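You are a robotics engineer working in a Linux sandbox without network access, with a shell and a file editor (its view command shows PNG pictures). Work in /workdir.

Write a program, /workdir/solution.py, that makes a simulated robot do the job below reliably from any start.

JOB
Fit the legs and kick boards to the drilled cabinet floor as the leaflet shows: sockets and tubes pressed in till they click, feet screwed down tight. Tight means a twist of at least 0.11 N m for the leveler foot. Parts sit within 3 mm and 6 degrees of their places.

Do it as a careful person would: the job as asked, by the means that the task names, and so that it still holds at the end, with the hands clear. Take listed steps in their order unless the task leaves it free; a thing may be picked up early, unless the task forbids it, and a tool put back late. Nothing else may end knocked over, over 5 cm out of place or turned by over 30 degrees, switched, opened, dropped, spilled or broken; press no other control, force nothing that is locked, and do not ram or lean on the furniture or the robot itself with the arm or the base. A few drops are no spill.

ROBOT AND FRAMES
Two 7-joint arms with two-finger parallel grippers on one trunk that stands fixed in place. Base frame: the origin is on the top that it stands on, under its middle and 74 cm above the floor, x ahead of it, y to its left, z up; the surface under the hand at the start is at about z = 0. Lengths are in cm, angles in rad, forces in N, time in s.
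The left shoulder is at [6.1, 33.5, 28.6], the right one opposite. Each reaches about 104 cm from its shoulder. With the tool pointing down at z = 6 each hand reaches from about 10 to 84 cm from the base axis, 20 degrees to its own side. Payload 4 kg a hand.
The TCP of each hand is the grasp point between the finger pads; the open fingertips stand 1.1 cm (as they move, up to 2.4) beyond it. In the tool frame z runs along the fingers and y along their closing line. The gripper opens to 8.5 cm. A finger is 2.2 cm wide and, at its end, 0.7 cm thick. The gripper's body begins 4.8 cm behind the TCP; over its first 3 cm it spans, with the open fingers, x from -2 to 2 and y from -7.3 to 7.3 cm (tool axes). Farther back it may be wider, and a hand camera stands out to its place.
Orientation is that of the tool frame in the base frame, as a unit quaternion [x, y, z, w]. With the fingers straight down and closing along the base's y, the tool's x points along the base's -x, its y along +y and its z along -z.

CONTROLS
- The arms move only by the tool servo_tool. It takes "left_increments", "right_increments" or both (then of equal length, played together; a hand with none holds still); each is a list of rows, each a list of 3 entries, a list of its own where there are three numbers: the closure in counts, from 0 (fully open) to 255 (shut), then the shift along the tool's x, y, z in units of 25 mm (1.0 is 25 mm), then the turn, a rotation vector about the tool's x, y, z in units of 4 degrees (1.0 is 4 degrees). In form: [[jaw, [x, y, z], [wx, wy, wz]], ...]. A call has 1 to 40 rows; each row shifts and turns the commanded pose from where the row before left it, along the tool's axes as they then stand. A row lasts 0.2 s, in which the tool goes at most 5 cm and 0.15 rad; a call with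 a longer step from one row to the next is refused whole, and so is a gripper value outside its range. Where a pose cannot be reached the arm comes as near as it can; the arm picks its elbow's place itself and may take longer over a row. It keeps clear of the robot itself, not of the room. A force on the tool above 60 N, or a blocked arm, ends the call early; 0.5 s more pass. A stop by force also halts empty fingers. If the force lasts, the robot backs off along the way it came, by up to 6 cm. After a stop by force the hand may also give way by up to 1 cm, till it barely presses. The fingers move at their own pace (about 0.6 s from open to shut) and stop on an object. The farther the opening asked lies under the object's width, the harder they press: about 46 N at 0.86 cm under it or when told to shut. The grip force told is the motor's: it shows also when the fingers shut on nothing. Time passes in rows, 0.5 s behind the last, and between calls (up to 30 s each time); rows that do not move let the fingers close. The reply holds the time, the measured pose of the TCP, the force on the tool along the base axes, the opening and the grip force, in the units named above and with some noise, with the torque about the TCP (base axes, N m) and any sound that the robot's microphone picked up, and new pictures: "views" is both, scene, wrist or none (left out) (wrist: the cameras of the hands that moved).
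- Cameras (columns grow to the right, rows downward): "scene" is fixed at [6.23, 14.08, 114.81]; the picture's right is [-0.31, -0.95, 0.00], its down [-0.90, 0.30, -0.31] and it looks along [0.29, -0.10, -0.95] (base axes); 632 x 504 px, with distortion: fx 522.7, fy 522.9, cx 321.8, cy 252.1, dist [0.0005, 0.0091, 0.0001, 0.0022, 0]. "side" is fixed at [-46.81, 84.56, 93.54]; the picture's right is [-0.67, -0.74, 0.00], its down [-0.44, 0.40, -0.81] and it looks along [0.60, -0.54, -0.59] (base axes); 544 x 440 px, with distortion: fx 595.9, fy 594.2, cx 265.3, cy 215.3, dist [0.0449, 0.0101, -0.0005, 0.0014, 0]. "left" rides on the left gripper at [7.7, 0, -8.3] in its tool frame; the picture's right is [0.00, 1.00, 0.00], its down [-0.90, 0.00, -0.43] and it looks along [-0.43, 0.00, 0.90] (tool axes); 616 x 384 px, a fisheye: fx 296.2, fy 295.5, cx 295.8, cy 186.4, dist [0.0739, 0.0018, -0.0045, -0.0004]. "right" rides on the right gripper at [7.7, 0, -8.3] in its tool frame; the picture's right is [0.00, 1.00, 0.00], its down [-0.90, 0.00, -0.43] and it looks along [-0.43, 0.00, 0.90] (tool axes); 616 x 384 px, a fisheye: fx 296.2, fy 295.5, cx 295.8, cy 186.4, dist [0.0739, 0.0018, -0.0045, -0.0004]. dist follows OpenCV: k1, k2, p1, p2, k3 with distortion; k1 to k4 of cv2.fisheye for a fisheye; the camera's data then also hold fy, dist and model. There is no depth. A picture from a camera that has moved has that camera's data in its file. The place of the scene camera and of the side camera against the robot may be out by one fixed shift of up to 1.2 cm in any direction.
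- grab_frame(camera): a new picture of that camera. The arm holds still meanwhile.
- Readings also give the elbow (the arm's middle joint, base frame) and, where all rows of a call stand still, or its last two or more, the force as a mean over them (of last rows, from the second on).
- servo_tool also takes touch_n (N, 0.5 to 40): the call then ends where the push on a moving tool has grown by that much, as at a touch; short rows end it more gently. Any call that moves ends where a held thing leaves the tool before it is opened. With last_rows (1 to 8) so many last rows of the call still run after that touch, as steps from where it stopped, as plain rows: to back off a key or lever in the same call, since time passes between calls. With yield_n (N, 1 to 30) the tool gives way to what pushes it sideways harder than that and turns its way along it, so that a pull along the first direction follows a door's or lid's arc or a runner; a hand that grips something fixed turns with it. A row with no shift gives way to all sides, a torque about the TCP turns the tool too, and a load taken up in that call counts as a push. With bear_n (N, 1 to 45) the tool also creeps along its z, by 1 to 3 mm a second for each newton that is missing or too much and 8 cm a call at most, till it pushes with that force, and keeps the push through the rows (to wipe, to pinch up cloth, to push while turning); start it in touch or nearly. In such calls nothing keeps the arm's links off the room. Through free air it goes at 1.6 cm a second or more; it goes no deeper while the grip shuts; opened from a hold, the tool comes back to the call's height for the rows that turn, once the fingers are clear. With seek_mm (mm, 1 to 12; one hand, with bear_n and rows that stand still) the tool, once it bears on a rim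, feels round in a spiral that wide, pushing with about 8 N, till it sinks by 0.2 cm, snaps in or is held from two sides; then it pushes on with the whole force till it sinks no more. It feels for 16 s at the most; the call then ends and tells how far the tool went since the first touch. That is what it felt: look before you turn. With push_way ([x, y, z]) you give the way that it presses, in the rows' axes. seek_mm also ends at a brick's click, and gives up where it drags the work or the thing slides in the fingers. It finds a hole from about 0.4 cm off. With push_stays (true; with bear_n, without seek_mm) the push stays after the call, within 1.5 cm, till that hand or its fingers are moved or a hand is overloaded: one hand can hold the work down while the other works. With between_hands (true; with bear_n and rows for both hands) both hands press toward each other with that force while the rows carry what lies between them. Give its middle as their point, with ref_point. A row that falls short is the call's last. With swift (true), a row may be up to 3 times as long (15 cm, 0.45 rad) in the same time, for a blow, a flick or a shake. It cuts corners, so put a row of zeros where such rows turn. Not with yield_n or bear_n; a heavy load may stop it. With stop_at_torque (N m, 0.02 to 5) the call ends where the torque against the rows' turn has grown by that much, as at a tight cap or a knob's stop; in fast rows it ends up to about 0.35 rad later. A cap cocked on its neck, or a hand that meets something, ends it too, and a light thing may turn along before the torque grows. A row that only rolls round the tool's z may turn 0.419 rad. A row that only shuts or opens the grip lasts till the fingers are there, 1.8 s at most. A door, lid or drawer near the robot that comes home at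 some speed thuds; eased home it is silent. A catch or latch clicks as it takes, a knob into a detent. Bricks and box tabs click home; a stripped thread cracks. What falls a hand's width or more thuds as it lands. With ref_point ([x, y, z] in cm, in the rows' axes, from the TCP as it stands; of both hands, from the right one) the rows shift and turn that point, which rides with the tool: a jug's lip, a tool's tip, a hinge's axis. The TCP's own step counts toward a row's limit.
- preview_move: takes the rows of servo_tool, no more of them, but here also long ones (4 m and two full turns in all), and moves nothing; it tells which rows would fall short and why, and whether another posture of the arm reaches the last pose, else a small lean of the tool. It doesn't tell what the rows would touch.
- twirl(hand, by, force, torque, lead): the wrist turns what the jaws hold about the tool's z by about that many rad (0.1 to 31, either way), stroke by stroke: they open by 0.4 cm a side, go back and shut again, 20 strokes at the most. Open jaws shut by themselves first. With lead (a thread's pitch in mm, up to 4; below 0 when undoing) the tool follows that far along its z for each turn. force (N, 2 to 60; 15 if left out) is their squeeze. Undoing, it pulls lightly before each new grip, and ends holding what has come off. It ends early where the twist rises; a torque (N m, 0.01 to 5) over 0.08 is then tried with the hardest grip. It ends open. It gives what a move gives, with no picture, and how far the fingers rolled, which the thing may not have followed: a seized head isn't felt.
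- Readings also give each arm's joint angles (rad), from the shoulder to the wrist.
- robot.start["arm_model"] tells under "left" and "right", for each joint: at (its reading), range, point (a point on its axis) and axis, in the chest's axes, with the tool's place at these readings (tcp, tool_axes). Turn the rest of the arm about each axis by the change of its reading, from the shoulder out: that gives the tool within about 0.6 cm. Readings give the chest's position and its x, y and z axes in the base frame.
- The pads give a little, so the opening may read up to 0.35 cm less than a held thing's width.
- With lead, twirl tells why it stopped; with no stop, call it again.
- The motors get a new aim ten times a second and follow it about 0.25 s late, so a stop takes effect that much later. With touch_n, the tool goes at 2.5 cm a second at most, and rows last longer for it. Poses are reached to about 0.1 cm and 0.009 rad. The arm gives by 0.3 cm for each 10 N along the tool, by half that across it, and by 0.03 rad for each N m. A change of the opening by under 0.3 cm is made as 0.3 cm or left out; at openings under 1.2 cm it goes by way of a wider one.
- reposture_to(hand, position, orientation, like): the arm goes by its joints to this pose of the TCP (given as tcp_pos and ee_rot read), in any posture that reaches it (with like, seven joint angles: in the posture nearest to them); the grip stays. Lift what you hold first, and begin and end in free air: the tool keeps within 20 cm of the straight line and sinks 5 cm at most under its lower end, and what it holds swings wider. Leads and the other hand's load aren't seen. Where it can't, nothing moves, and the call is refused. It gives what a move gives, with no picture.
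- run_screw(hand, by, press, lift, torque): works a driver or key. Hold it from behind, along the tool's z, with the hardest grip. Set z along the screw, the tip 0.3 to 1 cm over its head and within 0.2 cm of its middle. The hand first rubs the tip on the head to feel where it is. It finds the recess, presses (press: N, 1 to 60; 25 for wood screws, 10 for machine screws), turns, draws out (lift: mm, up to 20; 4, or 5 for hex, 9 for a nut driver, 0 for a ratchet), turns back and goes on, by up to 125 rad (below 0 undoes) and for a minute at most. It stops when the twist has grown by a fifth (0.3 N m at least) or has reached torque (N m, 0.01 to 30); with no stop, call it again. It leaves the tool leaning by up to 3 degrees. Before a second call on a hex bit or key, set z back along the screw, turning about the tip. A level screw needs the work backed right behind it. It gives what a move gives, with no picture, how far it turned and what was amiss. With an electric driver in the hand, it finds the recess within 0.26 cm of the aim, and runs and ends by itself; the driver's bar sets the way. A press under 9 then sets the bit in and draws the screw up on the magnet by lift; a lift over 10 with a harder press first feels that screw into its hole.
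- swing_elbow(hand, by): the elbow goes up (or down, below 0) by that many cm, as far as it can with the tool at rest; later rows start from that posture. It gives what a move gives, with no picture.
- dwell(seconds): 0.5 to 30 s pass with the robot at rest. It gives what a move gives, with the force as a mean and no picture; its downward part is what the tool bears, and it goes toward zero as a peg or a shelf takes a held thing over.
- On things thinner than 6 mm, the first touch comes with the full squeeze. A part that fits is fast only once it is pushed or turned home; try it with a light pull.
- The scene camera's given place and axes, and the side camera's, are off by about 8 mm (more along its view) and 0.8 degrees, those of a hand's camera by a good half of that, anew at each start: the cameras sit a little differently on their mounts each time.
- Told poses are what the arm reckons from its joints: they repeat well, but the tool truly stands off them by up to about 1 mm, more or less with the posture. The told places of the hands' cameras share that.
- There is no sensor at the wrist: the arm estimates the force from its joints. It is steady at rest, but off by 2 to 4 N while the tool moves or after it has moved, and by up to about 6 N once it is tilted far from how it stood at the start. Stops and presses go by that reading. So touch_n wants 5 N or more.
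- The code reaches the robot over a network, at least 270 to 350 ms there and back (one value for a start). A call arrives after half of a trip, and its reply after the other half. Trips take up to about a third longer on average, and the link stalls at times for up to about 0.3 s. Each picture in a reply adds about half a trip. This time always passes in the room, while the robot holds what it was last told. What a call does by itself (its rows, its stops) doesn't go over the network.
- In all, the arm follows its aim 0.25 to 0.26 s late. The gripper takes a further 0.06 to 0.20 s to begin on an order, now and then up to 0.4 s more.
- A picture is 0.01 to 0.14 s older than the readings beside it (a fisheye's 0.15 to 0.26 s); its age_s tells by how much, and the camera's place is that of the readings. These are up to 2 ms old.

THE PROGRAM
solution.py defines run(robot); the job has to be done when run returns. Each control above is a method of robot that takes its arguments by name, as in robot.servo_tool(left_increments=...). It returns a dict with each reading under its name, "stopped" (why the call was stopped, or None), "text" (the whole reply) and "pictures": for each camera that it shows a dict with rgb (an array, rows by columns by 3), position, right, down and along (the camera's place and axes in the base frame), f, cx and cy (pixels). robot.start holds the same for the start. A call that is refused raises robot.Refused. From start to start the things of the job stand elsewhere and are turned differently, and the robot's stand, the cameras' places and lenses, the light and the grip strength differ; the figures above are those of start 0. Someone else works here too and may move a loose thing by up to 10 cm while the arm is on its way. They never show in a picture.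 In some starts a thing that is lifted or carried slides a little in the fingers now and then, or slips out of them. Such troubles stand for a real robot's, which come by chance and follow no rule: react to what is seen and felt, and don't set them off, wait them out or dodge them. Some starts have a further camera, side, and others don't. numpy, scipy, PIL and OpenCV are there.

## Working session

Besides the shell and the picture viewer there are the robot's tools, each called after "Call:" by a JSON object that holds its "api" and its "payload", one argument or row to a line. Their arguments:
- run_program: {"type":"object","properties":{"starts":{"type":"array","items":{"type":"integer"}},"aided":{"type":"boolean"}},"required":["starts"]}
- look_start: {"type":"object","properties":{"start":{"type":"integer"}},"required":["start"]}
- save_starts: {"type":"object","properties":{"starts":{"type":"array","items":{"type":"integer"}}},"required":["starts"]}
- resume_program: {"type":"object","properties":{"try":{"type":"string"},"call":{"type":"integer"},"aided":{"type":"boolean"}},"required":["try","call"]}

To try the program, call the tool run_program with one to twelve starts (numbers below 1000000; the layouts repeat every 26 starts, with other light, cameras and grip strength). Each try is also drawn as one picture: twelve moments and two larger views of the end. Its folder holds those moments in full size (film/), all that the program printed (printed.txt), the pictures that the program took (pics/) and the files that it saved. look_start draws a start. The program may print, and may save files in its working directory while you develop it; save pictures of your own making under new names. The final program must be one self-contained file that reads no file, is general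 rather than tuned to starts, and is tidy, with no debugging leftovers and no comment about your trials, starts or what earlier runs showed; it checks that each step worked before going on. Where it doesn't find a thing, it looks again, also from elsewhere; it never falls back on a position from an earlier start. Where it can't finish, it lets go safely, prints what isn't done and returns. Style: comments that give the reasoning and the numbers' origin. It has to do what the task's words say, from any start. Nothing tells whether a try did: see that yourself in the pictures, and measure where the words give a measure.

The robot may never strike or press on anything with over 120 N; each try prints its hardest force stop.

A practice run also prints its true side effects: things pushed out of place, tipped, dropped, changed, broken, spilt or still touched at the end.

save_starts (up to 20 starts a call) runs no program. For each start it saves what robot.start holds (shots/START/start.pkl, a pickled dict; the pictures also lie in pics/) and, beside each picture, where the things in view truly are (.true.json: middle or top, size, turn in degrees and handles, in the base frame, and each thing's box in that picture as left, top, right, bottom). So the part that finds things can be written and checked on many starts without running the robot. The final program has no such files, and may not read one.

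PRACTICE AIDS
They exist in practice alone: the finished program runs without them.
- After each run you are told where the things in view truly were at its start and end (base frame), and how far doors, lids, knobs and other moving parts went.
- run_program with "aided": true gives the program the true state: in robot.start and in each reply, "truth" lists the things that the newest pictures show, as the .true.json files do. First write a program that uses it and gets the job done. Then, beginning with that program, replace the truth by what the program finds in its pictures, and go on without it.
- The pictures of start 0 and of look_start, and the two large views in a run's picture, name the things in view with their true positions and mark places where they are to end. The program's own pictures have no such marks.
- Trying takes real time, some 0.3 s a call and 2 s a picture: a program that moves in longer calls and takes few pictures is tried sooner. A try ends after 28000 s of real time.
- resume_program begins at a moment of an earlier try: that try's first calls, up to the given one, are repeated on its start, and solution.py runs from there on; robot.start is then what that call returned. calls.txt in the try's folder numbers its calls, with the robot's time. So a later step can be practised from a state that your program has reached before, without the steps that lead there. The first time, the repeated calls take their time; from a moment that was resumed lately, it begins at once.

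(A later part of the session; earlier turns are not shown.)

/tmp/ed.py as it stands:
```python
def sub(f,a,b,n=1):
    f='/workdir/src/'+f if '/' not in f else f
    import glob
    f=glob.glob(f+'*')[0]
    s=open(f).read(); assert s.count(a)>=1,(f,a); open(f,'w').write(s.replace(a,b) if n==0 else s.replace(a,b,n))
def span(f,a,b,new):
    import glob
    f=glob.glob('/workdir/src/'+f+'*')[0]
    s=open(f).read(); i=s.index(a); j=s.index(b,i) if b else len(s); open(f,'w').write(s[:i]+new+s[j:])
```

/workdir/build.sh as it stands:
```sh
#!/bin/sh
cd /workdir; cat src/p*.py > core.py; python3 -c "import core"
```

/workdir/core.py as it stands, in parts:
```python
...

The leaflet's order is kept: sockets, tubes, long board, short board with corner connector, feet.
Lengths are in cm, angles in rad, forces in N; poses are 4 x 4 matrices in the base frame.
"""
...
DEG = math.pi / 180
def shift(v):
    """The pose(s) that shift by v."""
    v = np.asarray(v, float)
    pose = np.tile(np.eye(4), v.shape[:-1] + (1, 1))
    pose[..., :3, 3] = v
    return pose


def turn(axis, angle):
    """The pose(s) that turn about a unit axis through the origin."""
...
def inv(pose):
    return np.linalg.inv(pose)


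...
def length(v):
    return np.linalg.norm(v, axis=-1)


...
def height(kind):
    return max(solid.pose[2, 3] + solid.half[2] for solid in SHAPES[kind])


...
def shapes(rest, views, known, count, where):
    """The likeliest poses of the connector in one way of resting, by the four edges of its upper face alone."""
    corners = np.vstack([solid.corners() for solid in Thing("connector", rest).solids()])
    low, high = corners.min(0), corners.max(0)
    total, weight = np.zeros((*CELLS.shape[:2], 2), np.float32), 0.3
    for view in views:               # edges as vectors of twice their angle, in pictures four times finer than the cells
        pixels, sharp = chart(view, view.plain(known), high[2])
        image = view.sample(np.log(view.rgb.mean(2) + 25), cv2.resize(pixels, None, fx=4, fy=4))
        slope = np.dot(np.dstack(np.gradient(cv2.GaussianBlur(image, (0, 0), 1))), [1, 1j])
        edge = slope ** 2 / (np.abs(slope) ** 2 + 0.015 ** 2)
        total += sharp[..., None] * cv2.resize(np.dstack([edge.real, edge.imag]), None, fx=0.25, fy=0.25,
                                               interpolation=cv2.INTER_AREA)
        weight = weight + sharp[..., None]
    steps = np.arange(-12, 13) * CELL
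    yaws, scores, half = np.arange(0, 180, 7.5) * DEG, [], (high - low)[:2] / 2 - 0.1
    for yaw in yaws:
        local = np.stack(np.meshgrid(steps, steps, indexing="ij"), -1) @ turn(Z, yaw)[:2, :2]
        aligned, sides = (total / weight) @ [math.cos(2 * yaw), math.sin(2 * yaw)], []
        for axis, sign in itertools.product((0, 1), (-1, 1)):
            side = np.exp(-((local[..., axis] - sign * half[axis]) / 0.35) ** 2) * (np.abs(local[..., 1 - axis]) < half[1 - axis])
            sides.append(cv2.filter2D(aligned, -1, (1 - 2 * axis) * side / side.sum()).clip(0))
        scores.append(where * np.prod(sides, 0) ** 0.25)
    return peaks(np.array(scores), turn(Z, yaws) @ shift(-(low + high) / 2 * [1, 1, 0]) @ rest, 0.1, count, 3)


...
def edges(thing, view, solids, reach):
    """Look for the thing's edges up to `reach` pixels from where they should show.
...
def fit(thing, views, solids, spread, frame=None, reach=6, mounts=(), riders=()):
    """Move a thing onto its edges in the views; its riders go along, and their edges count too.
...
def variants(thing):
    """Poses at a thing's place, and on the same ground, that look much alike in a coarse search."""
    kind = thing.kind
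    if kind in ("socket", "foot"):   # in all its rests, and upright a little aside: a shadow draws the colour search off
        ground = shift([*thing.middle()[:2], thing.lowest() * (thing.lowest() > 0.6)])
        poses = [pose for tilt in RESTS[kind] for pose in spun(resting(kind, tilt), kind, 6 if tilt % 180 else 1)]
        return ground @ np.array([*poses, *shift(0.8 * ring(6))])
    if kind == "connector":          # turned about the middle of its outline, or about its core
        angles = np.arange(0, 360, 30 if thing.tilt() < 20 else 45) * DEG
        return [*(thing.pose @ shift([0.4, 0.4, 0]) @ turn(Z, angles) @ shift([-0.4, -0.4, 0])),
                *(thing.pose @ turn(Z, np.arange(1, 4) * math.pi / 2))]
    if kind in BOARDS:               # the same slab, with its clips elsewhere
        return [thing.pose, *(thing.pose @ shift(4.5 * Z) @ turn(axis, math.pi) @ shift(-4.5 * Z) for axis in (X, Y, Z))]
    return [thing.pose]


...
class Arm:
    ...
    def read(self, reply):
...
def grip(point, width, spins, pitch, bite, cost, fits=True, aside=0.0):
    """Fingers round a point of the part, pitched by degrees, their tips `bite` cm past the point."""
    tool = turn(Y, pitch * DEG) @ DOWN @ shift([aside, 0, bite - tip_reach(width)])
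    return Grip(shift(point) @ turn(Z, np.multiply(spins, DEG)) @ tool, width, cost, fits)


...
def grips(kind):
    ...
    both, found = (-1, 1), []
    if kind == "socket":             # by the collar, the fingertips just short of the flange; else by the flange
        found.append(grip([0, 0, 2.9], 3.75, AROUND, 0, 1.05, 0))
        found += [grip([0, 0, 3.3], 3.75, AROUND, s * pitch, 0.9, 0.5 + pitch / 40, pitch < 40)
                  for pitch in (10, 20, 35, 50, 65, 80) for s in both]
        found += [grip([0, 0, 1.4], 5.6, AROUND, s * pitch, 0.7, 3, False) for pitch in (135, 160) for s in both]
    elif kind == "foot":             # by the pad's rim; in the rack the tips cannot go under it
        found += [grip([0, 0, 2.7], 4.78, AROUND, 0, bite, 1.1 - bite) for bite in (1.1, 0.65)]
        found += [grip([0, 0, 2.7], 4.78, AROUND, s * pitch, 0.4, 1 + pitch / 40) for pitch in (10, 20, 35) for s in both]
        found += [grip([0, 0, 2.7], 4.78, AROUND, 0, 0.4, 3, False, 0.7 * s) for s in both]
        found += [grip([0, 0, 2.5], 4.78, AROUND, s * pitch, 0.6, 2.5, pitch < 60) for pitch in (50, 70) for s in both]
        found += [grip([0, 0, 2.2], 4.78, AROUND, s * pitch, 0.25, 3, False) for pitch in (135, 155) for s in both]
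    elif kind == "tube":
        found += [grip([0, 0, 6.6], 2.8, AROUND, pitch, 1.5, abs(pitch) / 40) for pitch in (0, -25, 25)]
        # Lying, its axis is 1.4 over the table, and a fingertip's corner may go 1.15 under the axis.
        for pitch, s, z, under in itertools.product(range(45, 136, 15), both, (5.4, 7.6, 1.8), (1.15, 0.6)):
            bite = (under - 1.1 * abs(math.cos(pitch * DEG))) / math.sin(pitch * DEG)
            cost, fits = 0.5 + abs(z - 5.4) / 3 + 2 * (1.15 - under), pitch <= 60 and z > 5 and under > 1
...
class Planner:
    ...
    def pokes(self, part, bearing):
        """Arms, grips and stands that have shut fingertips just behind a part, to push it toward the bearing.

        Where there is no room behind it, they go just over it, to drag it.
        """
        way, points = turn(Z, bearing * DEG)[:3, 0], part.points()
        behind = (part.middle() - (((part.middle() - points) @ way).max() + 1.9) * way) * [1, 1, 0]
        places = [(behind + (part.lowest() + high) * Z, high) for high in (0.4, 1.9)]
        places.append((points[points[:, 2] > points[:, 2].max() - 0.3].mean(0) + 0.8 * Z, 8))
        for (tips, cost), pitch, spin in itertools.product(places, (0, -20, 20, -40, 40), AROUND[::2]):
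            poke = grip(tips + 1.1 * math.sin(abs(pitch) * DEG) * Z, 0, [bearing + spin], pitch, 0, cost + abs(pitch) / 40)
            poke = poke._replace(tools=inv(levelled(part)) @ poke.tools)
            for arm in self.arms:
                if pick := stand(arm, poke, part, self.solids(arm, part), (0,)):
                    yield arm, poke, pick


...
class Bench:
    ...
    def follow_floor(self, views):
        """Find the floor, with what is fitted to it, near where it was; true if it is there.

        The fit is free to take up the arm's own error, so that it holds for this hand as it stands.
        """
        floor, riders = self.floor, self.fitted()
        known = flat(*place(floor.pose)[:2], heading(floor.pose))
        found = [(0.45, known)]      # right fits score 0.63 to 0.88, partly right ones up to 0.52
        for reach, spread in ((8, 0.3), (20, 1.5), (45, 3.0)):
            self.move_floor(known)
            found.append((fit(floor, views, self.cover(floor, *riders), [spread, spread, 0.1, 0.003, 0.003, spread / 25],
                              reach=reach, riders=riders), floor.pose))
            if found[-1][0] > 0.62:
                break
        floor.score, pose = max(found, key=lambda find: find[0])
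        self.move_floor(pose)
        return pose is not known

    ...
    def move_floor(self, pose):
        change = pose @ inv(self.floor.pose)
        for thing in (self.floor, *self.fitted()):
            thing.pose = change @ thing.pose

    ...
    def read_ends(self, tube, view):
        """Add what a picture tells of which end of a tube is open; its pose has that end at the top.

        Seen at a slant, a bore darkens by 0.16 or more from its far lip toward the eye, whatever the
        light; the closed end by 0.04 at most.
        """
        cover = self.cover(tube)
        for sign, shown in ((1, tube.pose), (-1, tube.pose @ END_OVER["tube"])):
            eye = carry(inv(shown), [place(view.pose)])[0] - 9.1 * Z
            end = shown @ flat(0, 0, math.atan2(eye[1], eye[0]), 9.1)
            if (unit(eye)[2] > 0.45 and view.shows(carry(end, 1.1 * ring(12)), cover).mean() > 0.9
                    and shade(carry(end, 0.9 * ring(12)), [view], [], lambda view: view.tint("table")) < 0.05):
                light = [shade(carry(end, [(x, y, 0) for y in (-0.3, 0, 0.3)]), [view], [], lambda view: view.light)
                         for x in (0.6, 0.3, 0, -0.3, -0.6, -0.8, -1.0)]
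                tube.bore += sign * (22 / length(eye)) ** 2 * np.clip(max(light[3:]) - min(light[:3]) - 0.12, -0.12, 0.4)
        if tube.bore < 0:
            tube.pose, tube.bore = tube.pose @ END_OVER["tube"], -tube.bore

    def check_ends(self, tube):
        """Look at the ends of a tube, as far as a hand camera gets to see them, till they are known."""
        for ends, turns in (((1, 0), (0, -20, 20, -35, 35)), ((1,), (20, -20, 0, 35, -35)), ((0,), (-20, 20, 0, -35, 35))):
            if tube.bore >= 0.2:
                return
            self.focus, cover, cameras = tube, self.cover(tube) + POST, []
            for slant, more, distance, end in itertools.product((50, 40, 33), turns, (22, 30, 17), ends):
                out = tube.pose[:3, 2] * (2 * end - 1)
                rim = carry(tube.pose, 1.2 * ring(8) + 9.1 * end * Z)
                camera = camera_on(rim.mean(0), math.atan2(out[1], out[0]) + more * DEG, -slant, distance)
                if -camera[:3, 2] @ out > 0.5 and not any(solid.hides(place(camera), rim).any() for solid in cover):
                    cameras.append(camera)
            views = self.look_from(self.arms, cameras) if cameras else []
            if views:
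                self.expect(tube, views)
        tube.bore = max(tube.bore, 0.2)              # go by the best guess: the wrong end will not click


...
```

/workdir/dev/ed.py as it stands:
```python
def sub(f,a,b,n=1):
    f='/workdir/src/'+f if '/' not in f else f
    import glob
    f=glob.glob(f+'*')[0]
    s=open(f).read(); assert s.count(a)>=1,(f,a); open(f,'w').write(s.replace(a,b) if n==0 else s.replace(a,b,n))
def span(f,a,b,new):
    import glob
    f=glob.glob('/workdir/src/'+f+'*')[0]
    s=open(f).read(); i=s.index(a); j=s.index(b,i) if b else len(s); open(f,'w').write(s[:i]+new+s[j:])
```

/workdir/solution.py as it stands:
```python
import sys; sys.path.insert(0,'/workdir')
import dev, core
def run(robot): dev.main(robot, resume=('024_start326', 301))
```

```bash
cd /workdir && python3 - <<'E'
exec(open('/workdir/dev/ed.py').read())
sub('p3','# edges as vectors of twice their angle, in pictures four times finer than the cells','# edges as vectors of twice their angle, four times finer than the cells')
sub('p3','''            side = np.exp(-((local[..., axis] - sign * half[axis]) / 0.35) ** 2) * (np.abs(local[..., 1 - axis]) < half[1 - axis])
''','''            side = np.exp(-((local[..., axis] - sign * half[axis]) / 0.35) ** 2)
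            side *= np.abs(local[..., 1 - axis]) < half[1 - axis]
''')
sub('p3','# in all its rests, and upright a little aside: a shadow draws the colour search off','# in all its rests, and upright a little aside, as shadows mislead')
sub('p3','''        return [thing.pose, *(thing.pose @ shift(4.5 * Z) @ turn(axis, math.pi) @ shift(-4.5 * Z) for axis in (X, Y, Z))]
''','''        middle = shift(height(kind) / 2 * Z)
        return [thing.pose] + [thing.pose @ middle @ turn(axis, math.pi) @ inv(middle) for axis in (X, Y, Z)]
''')
sub('p5','''AROUND, s * pitch, 0.4, 1 + pitch / 40) for pitch in (10, 20, 35) for s in both]''','''AROUND, s * pitch, 0.4, 1 + pitch / 40)
                  for pitch in (10, 20, 35) for s in both]''')
sub('p5','''            poke = grip(tips + 1.1 * math.sin(abs(pitch) * DEG) * Z, 0, [bearing + spin], pitch, 0, cost + abs(pitch) / 40)
''','''            corner = 1.1 * math.sin(abs(pitch) * DEG)        # by which a leaning fingertip reaches lower
            poke = grip(tips + corner * Z, 0, [bearing + spin], pitch, 0, cost + abs(pitch) / 40)
''')
sub('p6','''        for reach, spread in ((8, 0.3), (20, 1.5), (45, 3.0)):
            self.move_floor(known)
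            found.append((fit(floor, views, self.cover(floor, *riders), [spread, spread, 0.1, 0.003, 0.003, spread / 25],
                              reach=reach, riders=riders), floor.pose))
''','''        for reach, far in ((8, 0.3), (20, 1.5), (45, 3.0)):
            self.move_floor(known)
            spread, cover = [far, far, 0.1, 0.003, 0.003, far / 25], self.cover(floor, *riders)
            found.append((fit(floor, views, cover, spread, reach=reach, riders=riders), floor.pose))
''')
sub('p6','''                tube.bore += sign * (22 / length(eye)) ** 2 * np.clip(max(light[3:]) - min(light[:3]) - 0.12, -0.12, 0.4)
''','''                darkening = max(light[3:]) - min(light[:3])
                tube.bore += sign * (22 / length(eye)) ** 2 * np.clip(darkening - 0.12, -0.12, 0.4)
''')
sub('p6','''        for ends, turns in (((1, 0), (0, -20, 20, -35, 35)), ((1,), (20, -20, 0, 35, -35)), ((0,), (-20, 20, 0, -35, 35))):
''','''        for ends, turns in (((1, 0), (0, -20, 20, -35, 35)), ((1,), (20, -20, 0, 35, -35)),
                            ((0,), (-20, 20, 0, -35, 35))):
''')
sub('p0','''The leaflet's order is kept: sockets, tubes, long board, short board with corner connector, feet.
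''','''The hand cameras find each part by its colour, and then exactly by fitting a model's edges. For each
part a grip is planned that suits both its place and its seat; one that lies awkwardly is first set
down anew or shoved free. Each step is checked by sight, touch or click, and after a setback the
robot looks again and plans anew.

The leaflet's order is kept: sockets, tubes, long board, short board with corner connector, feet.
''')
E
./build.sh; python3 dev/smoke.py; cp core.py solution.py; grep -n -i "trial\|start [0-9]\|run [0-9]\|layout\|debug\|open(" solution.py
```

```text
undefined set()
unknown attrs set()
unused [] long lines 0
15
[('short board', np.float64(0.53)), ('long board', np.float64(0.63)), ('socket', np.float64(0.72)), ('tube', np.float64(0.72)), ('connector', np.float64(0.65)), ('foot', np.float64(0.79))] 15
697:        trials = poses[:, None] @ np.vstack([[np.eye(4)], astray(60, step, step / 8)])
698:        poses = trials[np.arange(count), worth(trials).argmax(1)]
2122:            trial = Thing(part.kind, part.pose)
2123:            trial.score = fit(trial, [view], cover, [0.1 + slide, 0.08, slide, 0.01, pitch, 0.01], arm.tool, reach)
2124:            if length(trial.middle() - part.middle()) < 0.9:
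2125:                found.append((trial.score - handicap, trial))
```

```bash
cd /workdir && sed -i 's/\btrials\b/nearby/g' src/p3_vision.py && sed -i 's/\btrial\b/guess/g' src/p7_job.py && ./build.sh && cp core.py solution.py && cp solution.py v/solution_v1.py && grep -n "guess\b" src/p7_job.py
```

```text
243:            guess = Thing(part.kind, part.pose)
244:            guess.score = fit(guess, [view], cover, [0.1 + slide, 0.08, slide, 0.01, pitch, 0.01], arm.tool, reach)
245:            if length(guess.middle() - part.middle()) < 0.9:
246:                found.append((guess.score - handicap, guess))
```

Call:
{"api": "run_program", "payload": {
  "starts": [521,523,524,526,532,535,538,544,527,529,533,530]
}}

```text
start 521: the program ran to its end; ended at 1459 s after 449 calls; force stops 0; side effects: none; picture: runs/027_start521/film.png
truly, at the start (base frame, cm): drilled cabinet floor middle [36.4, 7.0, 0.9], turned -93.0 degrees; long kick board middle [41.6, 49.2, 4.5], turned 39.0 degrees; short kick board middle [43.4, 29.2, 4.5], turned 4.0 degrees; corner connector middle [18.8, 20.6, 4.5], turned -137.0 degrees; leveler socket middle [12.5, -10.3, 2.1], turned -115.0 degrees; leveler socket middle [33.2, -19.5, 2.3], turned -90.0 degrees; leveler socket middle [41.8, -19.5, 2.3], turned -90.0 degrees; leveler socket middle [50.4, -19.5, 2.3], turned -90.0 degrees; leveler tube middle [12.0, 3.6, 1.4], turned 23.0 degrees; leveler tube middle [1.9, -11.9, 1.4], turned 35.0 degrees; leveler tube middle [17.2, -40.4, 1.4], turned 23.0 degrees; leveler tube middle [29.8, -44.5, 1.4], turned 19.0 degrees; leveler foot middle [12.3, -22.0, 1.7], turned -3.0 degrees; leveler foot middle [48.5, -46.2, 1.7], turned -115.0 degrees; leveler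 foot middle [25.8, -24.2, 1.7], turned 178.0 degrees; leveler foot middle [42.9, -38.5, 1.8], turned 176.0 degrees
truly, at the end (base frame, cm): drilled cabinet floor middle [34.0, 5.4, 0.9], turned -109.0 degrees; long kick board middle [25.0, 7.4, 6.3], turned -110.0 degrees; short kick board middle [38.7, 15.5, 6.3], turned 161.0 degrees; corner connector middle [27.9, 21.4, 6.3], turned -109.0 degrees; leveler socket middle [23.7, -1.0, 2.7], turned -62.0 degrees; leveler socket middle [37.9, -6.0, 2.7], turned -65.0 degrees; leveler socket middle [30.1, 16.9, 2.7], turned -3.0 degrees; leveler socket middle [44.2, 11.9, 2.7], turned -80.0 degrees; leveler tube middle [23.7, -1.0, 6.9], turned 115.0 degrees; leveler tube middle [30.1, 16.9, 6.9], turned -50.0 degrees; leveler tube middle [44.2, 11.9, 6.9], turned -80.0 degrees; leveler tube middle [37.9, -6.0, 6.9], turned -79.0 degrees; leveler foot middle [23.7, -1.0, 11.5], turned -24.0 degrees; leveler foot middle [44.2, 11.9, 11.5], turned -88.0 degrees; leveler foot middle [37.9, -6.0, 11.5], turned -130.0 degrees; leveler foot middle [30.1, 16.9, 11.5], turned 22.0 degrees
Setback: the cabinet floor is not where it was.
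All parts are fitted.

start 523: the program ran to its end; ended at 1557 s after 472 calls; force stops 0; side effects: none; picture: runs/027_start523/film.png
truly, at the start (base frame, cm): drilled cabinet floor middle [36.8, -0.9, 0.9], turned -84.0 degrees; long kick board middle [35.5, 48.4, 4.5], turned -42.0 degrees; short kick board middle [38.7, 28.5, 4.5], turned 18.0 degrees; corner connector middle [16.6, 23.7, 4.5], turned 9.0 degrees; leveler socket middle [43.3, -22.6, 2.3], turned 76.0 degrees; leveler socket middle [7.1, -9.4, 2.1], turned 90.0 degrees; leveler socket middle [55.7, -26.1, 2.1], turned -105.0 degrees; leveler socket middle [42.9, -46.8, 2.1], turned -29.0 degrees; leveler tube middle [22.7, -45.7, 1.4], turned -15.0 degrees; leveler tube middle [17.0, -33.4, 1.4], turned 134.0 degrees; leveler tube middle [15.5, -39.3, 4.6], turned -117.0 degrees; leveler tube middle [43.1, -38.7, 1.4], turned -180.0 degrees; leveler foot middle [27.0, -31.2, 1.7], turned 95.0 degrees; leveler foot middle [33.2, -35.0, 1.9], turned -90.0 degrees; leveler foot middle [32.9, -46.2, 1.7], turned 28.0 degrees; leveler foot middle [50.4, -35.0, 1.9], turned -90.0 degrees
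truly, at the end (base frame, cm): drilled cabinet floor middle [36.3, -1.3, 0.9], turned -86.0 degrees; long kick board middle [27.4, -3.1, 6.3], turned -86.0 degrees; short kick board middle [36.8, 9.8, 6.3], turned -176.0 degrees; corner connector middle [24.5, 10.9, 6.3], turned -85.0 degrees; leveler socket middle [43.2, 8.7, 2.7], turned -176.0 degrees; leveler socket middle [29.5, -11.2, 2.7], turned -164.0 degrees; leveler socket middle [44.4, -10.2, 2.7], turned -113.0 degrees; leveler socket middle [28.2, 7.7, 2.7], turned 155.0 degrees; leveler tube middle [44.4, -10.2, 6.9], turned -55.0 degrees; leveler tube middle [28.2, 7.7, 6.9], turned -14.0 degrees; leveler tube middle [29.5, -11.2, 6.9], turned -123.0 degrees; leveler tube middle [43.2, 8.7, 6.9], turned -22.0 degrees; leveler foot middle [44.4, -10.2, 11.6], turned 103.0 degrees; leveler foot middle [29.5, -11.2, 11.5], turned 8.0 degrees; leveler foot middle [28.2, 7.7, 11.6], turned 137.0 degrees; leveler foot middle [43.2, 8.7, 11.6], turned 29.0 degrees
Setback: the fingers have not got a socket as they should.
All parts are fitted.

start 524: the program ran to its end; ended at 1902 s after 589 calls; force stops 0; side effects: none; picture: runs/027_start524/film.png
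truly, at the start (base frame, cm): drilled cabinet floor middle [36.0, 20.1, 0.9], turned -90.0 degrees; long kick board middle [33.0, 55.8, 4.5], turned -41.0 degrees; short kick board middle [37.5, 40.2, 4.5], turned 180.0 degrees; corner connector middle [16.0, 20.5, 4.5], turned -70.0 degrees; leveler socket middle [8.3, -23.4, 2.1], turned 12.0 degrees; leveler socket middle [16.6, -33.0, 2.1], turned -40.0 degrees; leveler socket middle [47.4, -3.8, 2.1], turned 177.0 degrees; leveler socket middle [55.4, -17.9, 2.1], turned -14.0 degrees; leveler tube middle [36.7, -34.4, 1.4], turned -138.0 degrees; leveler tube middle [29.9, -13.7, 1.4], turned -180.0 degrees; leveler tube middle [10.6, 3.7, 1.4], turned -56.0 degrees; leveler tube middle [9.9, -12.1, 1.4], turned 99.0 degrees; leveler foot middle [44.2, -32.3, 1.7], turned -99.0 degrees; leveler foot middle [33.2, -25.0, 1.9], turned -90.0 degrees; leveler foot middle [41.8, -25.0, 1.9], turned -90.0 degrees; leveler foot middle [54.0, -35.1, 1.7], turned 89.0 degrees
truly, at the end (base frame, cm): drilled cabinet floor middle [35.6, 20.2, 0.9], turned -91.0 degrees; long kick board middle [26.5, 19.3, 6.3], turned -92.0 degrees; short kick board middle [37.1, 31.3, 6.3], turned 179.0 degrees; corner connector middle [25.0, 33.6, 6.3], turned -94.0 degrees; leveler socket middle [27.8, 10.9, 2.7], turned -65.0 degrees; leveler socket middle [43.3, 29.5, 2.7], turned -73.0 degrees; leveler socket middle [42.8, 10.5, 2.7], turned -146.0 degrees; leveler socket middle [28.3, 29.9, 2.7], turned -77.0 degrees; leveler tube middle [43.3, 29.5, 6.9], turned 60.0 degrees; leveler tube middle [42.8, 10.5, 6.9], turned -140.0 degrees; leveler tube middle [27.8, 10.9, 6.9], turned 178.0 degrees; leveler tube middle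 [28.3, 29.9, 6.9], turned -66.0 degrees; leveler foot middle [27.8, 10.9, 11.5], turned 38.0 degrees; leveler foot middle [43.3, 29.5, 11.6], turned -31.0 degrees; leveler foot middle [28.3, 29.9, 11.5], turned 37.0 degrees; leveler foot middle [42.8, 10.5, 11.5], turned 46.0 degrees
Setback: the fingers have not got a socket as they should.
Setback: a socket has slipped out of the fingers.
Setback: a socket has slipped out of the fingers.
Setback: a tube has slipped out of the fingers.
All parts are fitted.

start 526: the program ran to its end; ended at 1213 s after 420 calls; force stops 0; side effects: none; picture: runs/027_start526/film.png
truly, at the start (base frame, cm): drilled cabinet floor middle [38.1, 17.0, 0.9], turned -97.0 degrees; long kick board middle [29.2, 52.8, 4.5], turned 163.0 degrees; short kick board middle [37.5, 40.2, 4.5], turned 180.0 degrees; corner connector middle [16.3, 35.8, 4.5], turned -161.0 degrees; leveler socket middle [12.8, -1.2, 2.1], turned -69.0 degrees; leveler socket middle [33.8, -18.0, 2.3], turned -179.0 degrees; leveler socket middle [41.8, -9.5, 2.3], turned -90.0 degrees; leveler socket middle [49.9, -5.4, 2.1], turned -177.0 degrees; leveler tube middle [5.1, -22.1, 1.4], turned -138.0 degrees; leveler tube middle [14.8, 9.6, 1.4], turned -77.0 degrees; leveler tube middle [29.0, -34.0, 1.4], turned 107.0 degrees; leveler tube middle [50.4, -17.5, 4.6], turned -90.0 degrees; leveler foot middle [23.2, -13.6, 1.7], turned -135.0 degrees; leveler foot middle [33.2, -25.0, 1.9], turned -90.0 degrees; leveler foot middle [14.7, -14.3, 1.7], turned -173.0 degrees; leveler foot middle [52.9, -30.8, 1.7], turned 103.0 degrees
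truly, at the end (base frame, cm): drilled cabinet floor middle [38.0, 17.0, 0.9], turned -96.0 degrees; long kick board middle [29.2, 52.8, 4.5], turned 163.0 degrees; short kick board middle [37.5, 40.2, 4.5], turned 180.0 degrees; corner connector middle [16.3, 35.8, 4.5], turned -161.0 degrees; leveler socket middle [31.6, 27.2, 2.7], turned -149.0 degrees; leveler socket middle [46.5, 25.6, 2.7], turned -75.0 degrees; leveler socket middle [44.4, 6.7, 2.7], turned -87.0 degrees; leveler socket middle [29.5, 8.3, 2.7], turned -150.0 degrees; leveler tube middle [38.1, 16.8, 3.2], turned -45.0 degrees; leveler tube middle [31.6, 27.2, 6.9], turned -83.0 degrees; leveler tube middle [44.4, 6.7, 6.9], turned -111.0 degrees; leveler tube middle [46.5, 25.6, 6.9], turned -22.0 degrees; leveler foot middle [23.2, -13.6, 1.7], turned -135.0 degrees; leveler foot middle [33.2, -25.0, 1.9], turned -90.0 degrees; leveler foot middle [14.7, -14.3, 1.7], turned -173.0 degrees; leveler foot middle [52.9, -30.8, 1.7], turned 103.0 degrees
Setback: a socket does not show in the fingers as it was taken.
Setback: a socket has been set down by feel.
Setback: the hand has met something on its way to a tube.
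Setback: the hand has met something on its way to a tube.
Setback: the hand has met something on its way to a tube.
Setback: the hand has met something on its way to a tube.
Setback: the hand has met something on its way to a tube.
Setback: the hand has met something on its way to a tube.
Setback: the hand has met something on its way to a tube.
Setback: the hand has met something on its way to a tube.
Setback: the hand has met something on its way to a tube.
Setback: the hand has met something on its way to a tube.
Setback: the hand has met something on its way to a tube.
Setback: the hand has met something on its way to a tube.
Setback: the hand has met something on its way to a tube.
Setback: the hand has met something on its way to a tube.
Setback: the hand has met something on its way to a tube.
Giving up: a tube cannot be fitted.
Not fitted: 1 x tube, 1 x long board, 1 x short board, 1 x connector, 4 x foot.

start 532: the program ran to its end; ended at 1353 s after 411 calls; force stops 0; side effects: none; picture: runs/027_start532/film.png
truly, at the start (base frame, cm): drilled cabinet floor middle [31.6, 6.5, 0.9], turned -85.0 degrees; long kick board middle [31.1, 49.1, 4.5], turned -44.0 degrees; short kick board middle [32.5, 30.2, 4.5], turned 180.0 degrees; corner connector middle [10.9, 19.1, 4.5], turned 37.0 degrees; leveler socket middle [22.3, -15.1, 2.1], turned -5.0 degrees; leveler socket middle [16.0, -45.8, 2.1], turned 62.0 degrees; leveler socket middle [36.8, -19.5, 2.3], turned -90.0 degrees; leveler socket middle [36.9, -27.7, 2.3], turned -167.0 degrees; leveler tube middle [19.6, -27.5, 4.6], turned -90.0 degrees; leveler tube middle [12.6, -15.7, 1.4], turned -2.0 degrees; leveler tube middle [44.4, -45.3, 1.4], turned -28.0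 degrees; leveler tube middle [45.4, -27.5, 4.6], turned -90.0 degrees; leveler foot middle [11.3, -1.5, 1.7], turned -157.0 degrees; leveler foot middle [15.4, -35.6, 1.8], turned 91.0 degrees; leveler foot middle [0.0, -22.9, 1.7], turned 157.0 degrees; leveler foot middle [35.9, -39.7, 1.7], turned -28.0 degrees
truly, at the end (base frame, cm): drilled cabinet floor middle [31.2, 6.4, 0.9], turned -86.0 degrees; long kick board middle [22.3, 4.6, 6.3], turned -87.0 degrees; short kick board middle [31.8, 17.5, 6.3], turned -176.0 degrees; corner connector middle [19.5, 18.7, 6.3], turned -87.0 degrees; leveler socket middle [38.1, 16.4, 2.7], turned -7.0 degrees; leveler socket middle [24.4, -3.5, 2.7], turned -39.0 degrees; leveler socket middle [23.1, 15.4, 2.7], turned -71.0 degrees; leveler socket middle [39.3, -2.6, 2.7], turned -158.0 degrees; leveler tube middle [38.1, 16.4, 6.9], turned 4.0 degrees; leveler tube middle [23.1, 15.4, 6.9], turned -102.0 degrees; leveler tube middle [24.4, -3.5, 6.9], turned -25.0 degrees; leveler tube middle [39.3, -2.6, 6.9], turned -116.0 degrees; leveler foot middle [38.1, 16.4, 11.5], turned -32.0 degrees; leveler foot middle [24.4, -3.5, 11.6], turned 20.0 degrees; leveler foot middle [39.3, -2.6, 11.5], turned -98.0 degrees; leveler foot middle [23.1, 15.4, 11.5], turned 67.0 degrees
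All parts are fitted.

start 535: the program ran to its end; ended at 1117 s after 447 calls; force stops 0; side effects: none; picture: runs/027_start535/film.png
truly, at the start (base frame, cm): drilled cabinet floor middle [34.6, -3.5, 0.9], turned -167.0 degrees; long kick board middle [37.8, 42.0, 4.5], turned 53.0 degrees; short kick board middle [37.5, 20.2, 4.5], turned 180.0 degrees; corner connector middle [18.7, 19.1, 4.5], turned 166.0 degrees; leveler socket middle [25.8, -25.3, 2.1], turned -93.0 degrees; leveler socket middle [40.8, -53.2, 2.1], turned 54.0 degrees; leveler socket middle [23.8, -34.1, 2.3], turned 70.0 degrees; leveler socket middle [50.4, -29.5, 2.3], turned -90.0 degrees; leveler tube middle [15.7, -34.7, 1.4], turned 96.0 degrees; leveler tube middle [24.9, -55.6, 1.4], turned -17.0 degrees; leveler tube middle [9.5, -48.5, 1.4], turned 153.0 degrees; leveler tube middle [50.4, -37.5, 4.6], turned -90.0 degrees; leveler foot middle [24.6, -45.0, 1.9], turned -90.0 degrees; leveler foot middle [33.2, -45.0, 1.9], turned -90.0 degrees; leveler foot middle [40.8, -40.7, 1.7], turned 70.0 degrees; leveler foot middle [52.8, -50.2, 1.7], turned -159.0 degrees
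truly, at the end (base frame, cm): drilled cabinet floor middle [34.5, -3.5, 0.9], turned -167.0 degrees; long kick board middle [37.8, 42.0, 4.5], turned 53.0 degrees; short kick board middle [37.5, 20.2, 4.5], turned 180.0 degrees; corner connector middle [18.7, 19.1, 4.5], turned 166.0 degrees; leveler socket middle [27.0, -12.9, 2.7], turned -132.0 degrees; leveler socket middle [42.1, 6.0, 2.7], turned 118.0 degrees; leveler socket middle [23.6, 1.7, 2.7], turned 83.0 degrees; leveler socket middle [45.5, -8.7, 2.7], turned -107.0 degrees; leveler tube middle [15.7, -34.7, 1.4], turned 96.0 degrees; leveler tube middle [27.0, -12.9, 6.9], turned -14.0 degrees; leveler tube middle [9.5, -48.5, 1.4], turned 153.0 degrees; leveler tube middle [45.5, -8.7, 6.9], turned 13.0 degrees; leveler foot middle [24.6, -45.0, 1.9], turned -90.0 degrees; leveler foot middle [33.2, -45.0, 1.9], turned -90.0 degrees; leveler foot middle [40.8, -40.7, 1.7], turned 70.0 degrees; leveler foot middle [52.8, -50.2, 1.7], turned -159.0 degrees
Setback: a tube is not where it was.
Setback: the left arm refuses a move: it found no way there; nothing moved.
Setback: the left arm refuses a move: it found no way there; nothing moved.
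Setback: the left arm refuses a move: it found no way there; nothing moved.
Setback: the left arm refuses a move: it found no way there; nothing moved.
Setback: the left arm refuses a move: it found no way there; nothing moved.
Setback: the left arm refuses a move: it found no way there; nothing moved.
Setback: the left arm refuses a move: it found no way there; nothing moved.
Setback: the left arm refuses a move: it found no way there; nothing moved.
Setback: the left arm refuses a move: it found no way there; nothing moved.
Setback: the left arm refuses a move: it found no way there; nothing moved.
Setback: the left arm refuses a move: it found no way there; nothing moved.
Setback: the left arm refuses a move: it found no way there; nothing moved.
Setback: the left arm refuses a move: it found no way there; nothing moved.
Setback: the left arm refuses a move: it found no way there; nothing moved.
Setback: the left arm refuses a move: it found no way there; nothing moved.
Setback: the left arm refuses a move: it found no way there; nothing moved.
Giving up: a tube cannot be fitted.
Not fitted: 2 x tube, 1 x long board, 1 x short board, 1 x connector, 4 x foot.

start 538: the program ran to its end; ended at 1602 s after 488 calls; force stops 0; side effects: none; picture: runs/027_start538/film.png
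truly, at the start (base frame, cm): drilled cabinet floor middle [30.7, 13.6, 0.9], turned 0.0 degrees; long kick board middle [31.2, 64.3, 4.5], turned 64.0 degrees; short kick board middle [32.5, 45.2, 4.5], turned 180.0 degrees; corner connector middle [10.8, 18.8, 4.5], turned -1.0 degrees; leveler socket middle [13.7, -5.3, 2.1], turned -56.0 degrees; leveler socket middle [28.2, -4.5, 2.3], turned -90.0 degrees; leveler socket middle [37.4, -13.2, 2.3], turned 8.0 degrees; leveler socket middle [45.4, -4.5, 2.3], turned -90.0 degrees; leveler tube middle [29.1, -16.4, 1.4], turned -91.0 degrees; leveler tube middle [7.5, -21.9, 1.4], turned 175.0 degrees; leveler tube middle [47.3, -25.0, 1.4], turned 168.0 degrees; leveler tube middle [26.4, -27.7, 1.4], turned 2.0 degrees; leveler foot middle [19.6, -20.0, 1.9], turned -90.0 degrees; leveler foot middle [35.2, -27.5, 1.7], turned -109.0 degrees; leveler foot middle [11.3, -15.3, 1.7], turned -166.0 degrees; leveler foot middle [48.0, -16.0, 1.7], turned 144.0 degrees
truly, at the end (base frame, cm): drilled cabinet floor middle [31.1, 13.5, 0.9], turned -7.0 degrees; long kick board middle [31.2, 4.3, 6.3], turned -7.0 degrees; short kick board middle [20.3, 16.0, 6.3], turned -97.0 degrees; corner connector middle [16.9, 4.1, 6.3], turned -7.0 degrees; leveler socket middle [20.8, 7.2, 2.7], turned -94.0 degrees; leveler socket middle [41.4, 19.8, 2.7], turned -172.0 degrees; leveler socket middle [22.6, 22.1, 2.7], turned 52.0 degrees; leveler socket middle [39.6, 4.9, 2.7], turned -67.0 degrees; leveler tube middle [22.6, 22.1, 6.9], turned -55.0 degrees; leveler tube middle [41.4, 19.8, 6.9], turned -52.0 degrees; leveler tube middle [20.8, 7.2, 6.9], turned -82.0 degrees; leveler tube middle [39.6, 4.9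, 6.9], turned 127.0 degrees; leveler foot middle [20.8, 7.2, 11.6], turned -35.0 degrees; leveler foot middle [39.6, 4.9, 11.5], turned -85.0 degrees; leveler foot middle [41.4, 19.8, 11.5], turned 147.0 degrees; leveler foot middle [22.6, 22.1, 11.5], turned -142.0 degrees
Setback: the left arm finds no free way.
All parts are fitted.

start 544: the program ran to its end; ended at 1382 s after 424 calls; force stops 0; side effects: none; picture: runs/027_start544/film.png
truly, at the start (base frame, cm): drilled cabinet floor middle [23.6, 12.0, 0.9], turned -86.0 degrees; long kick board middle [28.3, 51.2, 4.5], turned 175.0 degrees; short kick board middle [32.5, 35.2, 4.5], turned 180.0 degrees; corner connector middle [41.5, 42.8, 4.5], turned 137.0 degrees; leveler socket middle [44.1, -1.1, 2.1], turned -161.0 degrees; leveler socket middle [13.7, -11.9, 2.1], turned -19.0 degrees; leveler socket middle [36.8, -14.5, 2.3], turned -90.0 degrees; leveler socket middle [45.4, -14.5, 2.3], turned -90.0 degrees; leveler tube middle [29.4, -36.2, 1.4], turned -32.0 degrees; leveler tube middle [16.9, -40.3, 1.4], turned 103.0 degrees; leveler tube middle [36.8, -22.5, 4.6], turned -90.0 degrees; leveler tube middle [32.8, -8.5, 1.4], turned -11.0 degrees; leveler foot middle [22.6, -11.1, 1.7], turned 156.0 degrees; leveler foot middle [0.2, -21.0, 1.7], turned 149.0 degrees; leveler foot middle [44.4, -39.3, 1.7], turned 24.0 degrees; leveler foot middle [42.6, -25.8, 1.7], turned -68.0 degrees
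truly, at the end (base frame, cm): drilled cabinet floor middle [22.3, 10.8, 0.9], turned -94.0 degrees; long kick board middle [13.2, 10.2, 6.3], turned -94.0 degrees; short kick board middle [24.2, 21.7, 6.3], turned 176.0 degrees; corner connector middle [12.2, 24.5, 6.3], turned -97.0 degrees; leveler socket middle [30.4, 19.8, 2.7], turned 166.0 degrees; leveler socket middle [14.2, 1.8, 2.7], turned -80.0 degrees; leveler socket middle [29.2, 0.8, 2.7], turned -34.0 degrees; leveler socket middle [15.5, 20.7, 2.7], turned -4.0 degrees; leveler tube middle [30.4, 19.8, 6.9], turned -48.0 degrees; leveler tube middle [14.2, 1.8, 6.9], turned -121.0 degrees; leveler tube middle [29.2, 0.8, 6.9], turned -20.0 degrees; leveler tube middle [15.5, 20.7, 6.9], turned -33.0 degrees; leveler foot middle [29.2, 0.8, 11.5], turned -167.0 degrees; leveler foot middle [14.2, 1.8, 11.5], turned -140.0 degrees; leveler foot middle [30.4, 19.8, 11.5], turned 157.0 degrees; leveler foot middle [15.5, 20.7, 11.5], turned 26.0 degrees
All parts are fitted.

start 527: the program ran to its end; ended at 1290 s after 388 calls; force stops 0; side effects: none; picture: runs/027_start527/film.png
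truly, at the start (base frame, cm): drilled cabinet floor middle [29.0, -7.0, 0.9], turned -2.0 degrees; long kick board middle [31.9, 37.0, 4.5], turned -143.0 degrees; short kick board middle [37.5, 20.2, 4.5], turned 180.0 degrees; corner connector middle [43.7, 12.8, 4.5], turned 17.0 degrees; leveler socket middle [30.7, -57.2, 2.1], turned 167.0 degrees; leveler socket middle [33.2, -29.5, 2.3], turned -90.0 degrees; leveler socket middle [41.8, -29.5, 2.3], turned -90.0 degrees; leveler socket middle [50.4, -29.5, 2.3], turned -90.0 degrees; leveler tube middle [18.9, -36.0, 1.4], turned 56.0 degrees; leveler tube middle [20.4, -41.7, 4.6], turned 92.0 degrees; leveler tube middle [16.9, -28.1, 1.4], turned 134.0 degrees; leveler tube middle [50.4, -37.5, 4.6], turned -90.0 degrees; leveler foot middle [55.2, -57.2, 1.7], turned -114.0 degrees; leveler foot middle [33.4, -40.8, 1.7], turned -65.0 degrees; leveler foot middle [44.5, -55.4, 1.7], turned 62.0 degrees; leveler foot middle [50.4, -45.0, 1.9], turned -90.0 degrees
truly, at the end (base frame, cm): drilled cabinet floor middle [29.3, -7.9, 0.9], turned -7.0 degrees; long kick board middle [29.4, -17.1, 6.3], turned -7.0 degrees; short kick board middle [18.4, -5.4, 6.3], turned -96.0 degrees; corner connector middle [15.1, -17.3, 6.3], turned -7.0 degrees; leveler socket middle [20.8, 0.7, 2.7], turned 114.0 degrees; leveler socket middle [37.8, -16.5, 2.7], turned -54.0 degrees; leveler socket middle [18.9, -14.2, 2.7], turned -145.0 degrees; leveler socket middle [39.6, -1.6, 2.7], turned -130.0 degrees; leveler tube middle [37.8, -16.5, 6.9], turned 23.0 degrees; leveler tube middle [18.9, -14.2, 6.9], turned 115.0 degrees; leveler tube middle [20.8, 0.7, 6.9], turned -142.0 degrees; leveler tube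 middle [39.6, -1.6, 6.9], turned 23.0 degrees; leveler foot middle [37.8, -16.5, 11.5], turned 15.0 degrees; leveler foot middle [18.9, -14.2, 11.6], turned 37.0 degrees; leveler foot middle [20.8, 0.7, 11.6], turned -24.0 degrees; leveler foot middle [39.6, -1.6, 11.6], turned 10.0 degrees
All parts are fitted.

start 529: the program ran to its end; ended at 1382 s after 410 calls; force stops 0; side effects: none; picture: runs/027_start529/film.png
truly, at the start (base frame, cm): drilled cabinet floor middle [32.2, 21.4, 0.9], turned -79.0 degrees; long kick board middle [32.5, 54.7, 4.5], turned 180.0 degrees; short kick board middle [32.5, 45.2, 4.5], turned 180.0 degrees; corner connector middle [8.4, 16.4, 4.5], turned 133.0 degrees; leveler socket middle [19.6, -4.5, 2.3], turned -90.0 degrees; leveler socket middle [5.1, -14.5, 2.1], turned -91.0 degrees; leveler socket middle [36.8, -4.5, 2.3], turned -90.0 degrees; leveler socket middle [45.4, -4.5, 2.3], turned -90.0 degrees; leveler tube middle [28.7, -8.5, 4.6], turned 103.0 degrees; leveler tube middle [49.2, -26.3, 1.4], turned -52.0 degrees; leveler tube middle [35.5, -29.7, 1.4], turned 173.0 degrees; leveler tube middle [45.4, -12.5, 4.6], turned -90.0 degrees; leveler foot middle [12.4, -23.0, 1.7], turned -165.0 degrees; leveler foot middle [8.8, 6.1, 1.7], turned -45.0 degrees; leveler foot middle [29.7, -16.2, 1.7], turned -133.0 degrees; leveler foot middle [24.3, -32.8, 1.7], turned -101.0 degrees
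truly, at the end (base frame, cm): drilled cabinet floor middle [31.9, 21.1, 0.9], turned -80.0 degrees; long kick board middle [23.1, 18.5, 6.3], turned -80.0 degrees; short kick board middle [31.1, 32.2, 6.3], turned -170.0 degrees; corner connector middle [18.8, 32.1, 6.3], turned -79.0 degrees; leveler socket middle [26.1, 10.5, 2.7], turned -77.0 degrees; leveler socket middle [37.7, 31.7, 2.7], turned -7.0 degrees; leveler socket middle [22.9, 29.2, 2.7], turned 9.0 degrees; leveler socket middle [40.9, 13.0, 2.7], turned -81.0 degrees; leveler tube middle [22.9, 29.2, 6.9], turned -158.0 degrees; leveler tube middle [26.1, 10.5, 6.9], turned -65.0 degrees; leveler tube middle [37.7, 31.7, 6.9], turned 40.0 degrees; leveler tube middle [40.9, 13.0, 6.9], turned -5.0 degrees; leveler foot middle [26.1, 10.5, 11.6], turned 151.0 degrees; leveler foot middle [22.9, 29.2, 11.5], turned -142.0 degrees; leveler foot middle [40.9, 13.0, 11.5], turned -163.0 degrees; leveler foot middle [37.7, 31.7, 11.5], turned 100.0 degrees
All parts are fitted.

start 533: the program ran to its end; ended at 1609 s after 541 calls; force stops 0; side effects: none; picture: runs/027_start533/film.png
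truly, at the start (base frame, cm): drilled cabinet floor middle [38.3, -7.8, 0.9], turned -91.0 degrees; long kick board middle [37.5, 29.7, 4.5], turned 180.0 degrees; short kick board middle [37.5, 20.2, 4.5], turned 180.0 degrees; corner connector middle [32.0, 11.8, 4.5], turned 76.0 degrees; leveler socket middle [12.6, -50.2, 2.1], turned 133.0 degrees; leveler socket middle [11.5, -8.6, 2.1], turned 132.0 degrees; leveler socket middle [33.2, -38.2, 2.3], turned 47.0 degrees; leveler socket middle [50.4, -29.5, 2.3], turned -90.0 degrees; leveler tube middle [17.6, -38.3, 1.4], turned 54.0 degrees; leveler tube middle [11.2, -20.0, 1.4], turned 66.0 degrees; leveler tube middle [19.0, -22.9, 1.4], turned -111.0 degrees; leveler tube middle [46.4, -55.8, 1.4], turned 174.0 degrees; leveler foot middle [26.2, -52.0, 1.7], turned -14.0 degrees; leveler foot middle [24.6, -37.4, 1.7], turned -24.0 degrees; leveler foot middle [55.4, -40.4, 1.7], turned 160.0 degrees; leveler foot middle [36.5, -51.2, 1.7], turned -176.0 degrees
truly, at the end (base frame, cm): drilled cabinet floor middle [38.1, -7.9, 0.9], turned -95.0 degrees; long kick board middle [29.0, -8.2, 6.3], turned -95.0 degrees; short kick board middle [40.2, 3.1, 6.3], turned 175.0 degrees; corner connector middle [28.3, 6.1, 6.3], turned -95.0 degrees; leveler socket middle [29.7, -16.6, 2.7], turned 171.0 degrees; leveler socket middle [44.7, -18.0, 2.7], turned -142.0 degrees; leveler socket middle [31.5, 2.3, 2.7], turned 69.0 degrees; leveler socket middle [46.4, 0.9, 2.7], turned -110.0 degrees; leveler tube middle [46.4, 0.9, 6.9], turned 122.0 degrees; leveler tube middle [29.7, -16.6, 6.9], turned 115.0 degrees; leveler tube middle [44.7, -18.0, 6.9], turned -145.0 degrees; leveler tube middle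 [31.5, 2.3, 6.9], turned -65.0 degrees; leveler foot middle [31.5, 2.3, 11.5], turned 139.0 degrees; leveler foot middle [29.7, -16.6, 11.6], turned -79.0 degrees; leveler foot middle [44.7, -18.0, 11.5], turned 129.0 degrees; leveler foot middle [46.4, 0.9, 11.5], turned -23.0 degrees
Setback: a tube is not where it was.
Setback: the left arm refuses a move: it found no way there; nothing moved.
Setback: the left arm refuses a move: it found no way there; nothing moved.
All parts are fitted.

start 530: the program ran to its end; ended at 1359 s after 416 calls; force stops 0; side effects: none; picture: runs/027_start530/film.png
truly, at the start (base frame, cm): drilled cabinet floor middle [37.9, 5.1, 0.9], turned -95.0 degrees; long kick board middle [47.9, 41.6, 4.5], turned -4.0 degrees; short kick board middle [40.1, 29.9, 4.5], turned 15.0 degrees; corner connector middle [11.2, 7.2, 4.5], turned -107.0 degrees; leveler socket middle [16.1, -12.0, 2.1], turned -26.0 degrees; leveler socket middle [33.2, -19.5, 2.3], turned -90.0 degrees; leveler socket middle [25.3, -24.4, 2.2], turned 13.0 degrees; leveler socket middle [45.5, -22.7, 2.3], turned -71.0 degrees; leveler tube middle [3.7, -16.8, 1.4], turned 74.0 degrees; leveler tube middle [18.6, -1.5, 1.4], turned -78.0 degrees; leveler tube middle [33.6, -49.1, 1.4], turned 42.0 degrees; leveler tube middle [56.0, -28.4, 1.4], turned -10.0 degrees; leveler foot middle [23.7, -45.7, 1.7], turned 81.0 degrees; leveler foot middle [44.9, -44.2, 1.7], turned -176.0 degrees; leveler foot middle [18.4, -36.1, 1.7], turned -163.0 degrees; leveler foot middle [55.0, -38.2, 1.7], turned -89.0 degrees
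truly, at the end (base frame, cm): drilled cabinet floor middle [37.9, 4.9, 0.9], turned -95.0 degrees; long kick board middle [28.8, 4.4, 6.3], turned -95.0 degrees; short kick board middle [40.0, 15.8, 6.3], turned 175.0 degrees; corner connector middle [28.0, 18.7, 6.3], turned -95.0 degrees; leveler socket middle [31.2, 15.0, 2.7], turned -1.0 degrees; leveler socket middle [44.5, -5.2, 2.7], turned -105.0 degrees; leveler socket middle [29.6, -3.9, 2.7], turned -20.0 degrees; leveler socket middle [46.2, 13.7, 2.7], turned -77.0 degrees; leveler tube middle [31.2, 15.0, 6.9], turned -140.0 degrees; leveler tube middle [44.5, -5.2, 6.9], turned -140.0 degrees; leveler tube middle [29.6, -3.9, 6.9], turned -35.0 degrees; leveler tube middle [46.2, 13.7, 6.9], turned 174.0 degrees; leveler foot middle [29.6, -3.9, 11.6], turned 10.0 degrees; leveler foot middle [31.2, 15.0, 11.6], turned -53.0 degrees; leveler foot middle [44.5, -5.2, 11.5], turned 163.0 degrees; leveler foot middle [46.2, 13.7, 11.5], turned -23.0 degrees
All parts are fitted.
```

```bash
cd /workdir; ls runs/027_start535 runs/027_start535/pics | head -20; head -c 600 runs/027_start535/calls.txt; echo; tail -n 22 runs/027_start535/calls.txt | cut -c1-260
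```

```text
runs/027_start535:
calls.txt
film
film.png
pics
printed.txt
solution.py

runs/027_start535/pics:
000_left.json
000_left.png
000_right.json
000_right.png
000_scene.json
000_scene.png
000_side.json
000_side.png
006_right.json
006_right.png
010_right.json
1 1.1 s servo_tool
2 2.4 s servo_tool
3 10.0 s reposture_to
4 12.5 s reposture_to
5 12.8 s grab_frame
6 19.9 s reposture_to
7 22.2 s reposture_to
8 22.6 s grab_frame
9 25.1 s reposture_to
10 25.4 s grab_frame
11 30.5 s reposture_to
12 32.2 s reposture_to
13 32.6 s grab_frame
14 38.7 s reposture_to
15 46.4 s reposture_to
16 46.7 s grab_frame
17 54.4 s reposture_to
18 56.4 s reposture_to
19 56.7 s grab_frame
20 60.3 s reposture_to
21 60.6 s grab_frame
22 65.6 s reposture_to
23 67.8 s reposture_to
24 68.2 s grab_frame
25 74.1 s reposture_to
26 74.4 s grab_frame
27 77.7 s reposture_to
28 78.1 s gr
394 1054.1 s reposture_to
395 1059.1 s reposture_to
396 1061.7 s reposture_to
397 1063.9 s reposture_to
398 1065.9 s servo_tool
399 1067.4 s servo_tool
400 1071.7 s reposture_to
401 1075.2 s reposture_to
402 1078.0 s reposture_to
403 1078.3 s grab_frame
404 1081.6 s reposture_to
405 1082.0 s grab_frame
406 1089.4 s reposture_to
407 1089.8 s grab_frame
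408 1091.7 s servo_tool
409 1097.2 s reposture_to
410 1102.2 s reposture_to
411 1105.0 s reposture_to
412 1107.4 s reposture_to
413 1109.5 s servo_tool
414 1113.3 s reposture_to
415 1116.7 s reposture_to
```

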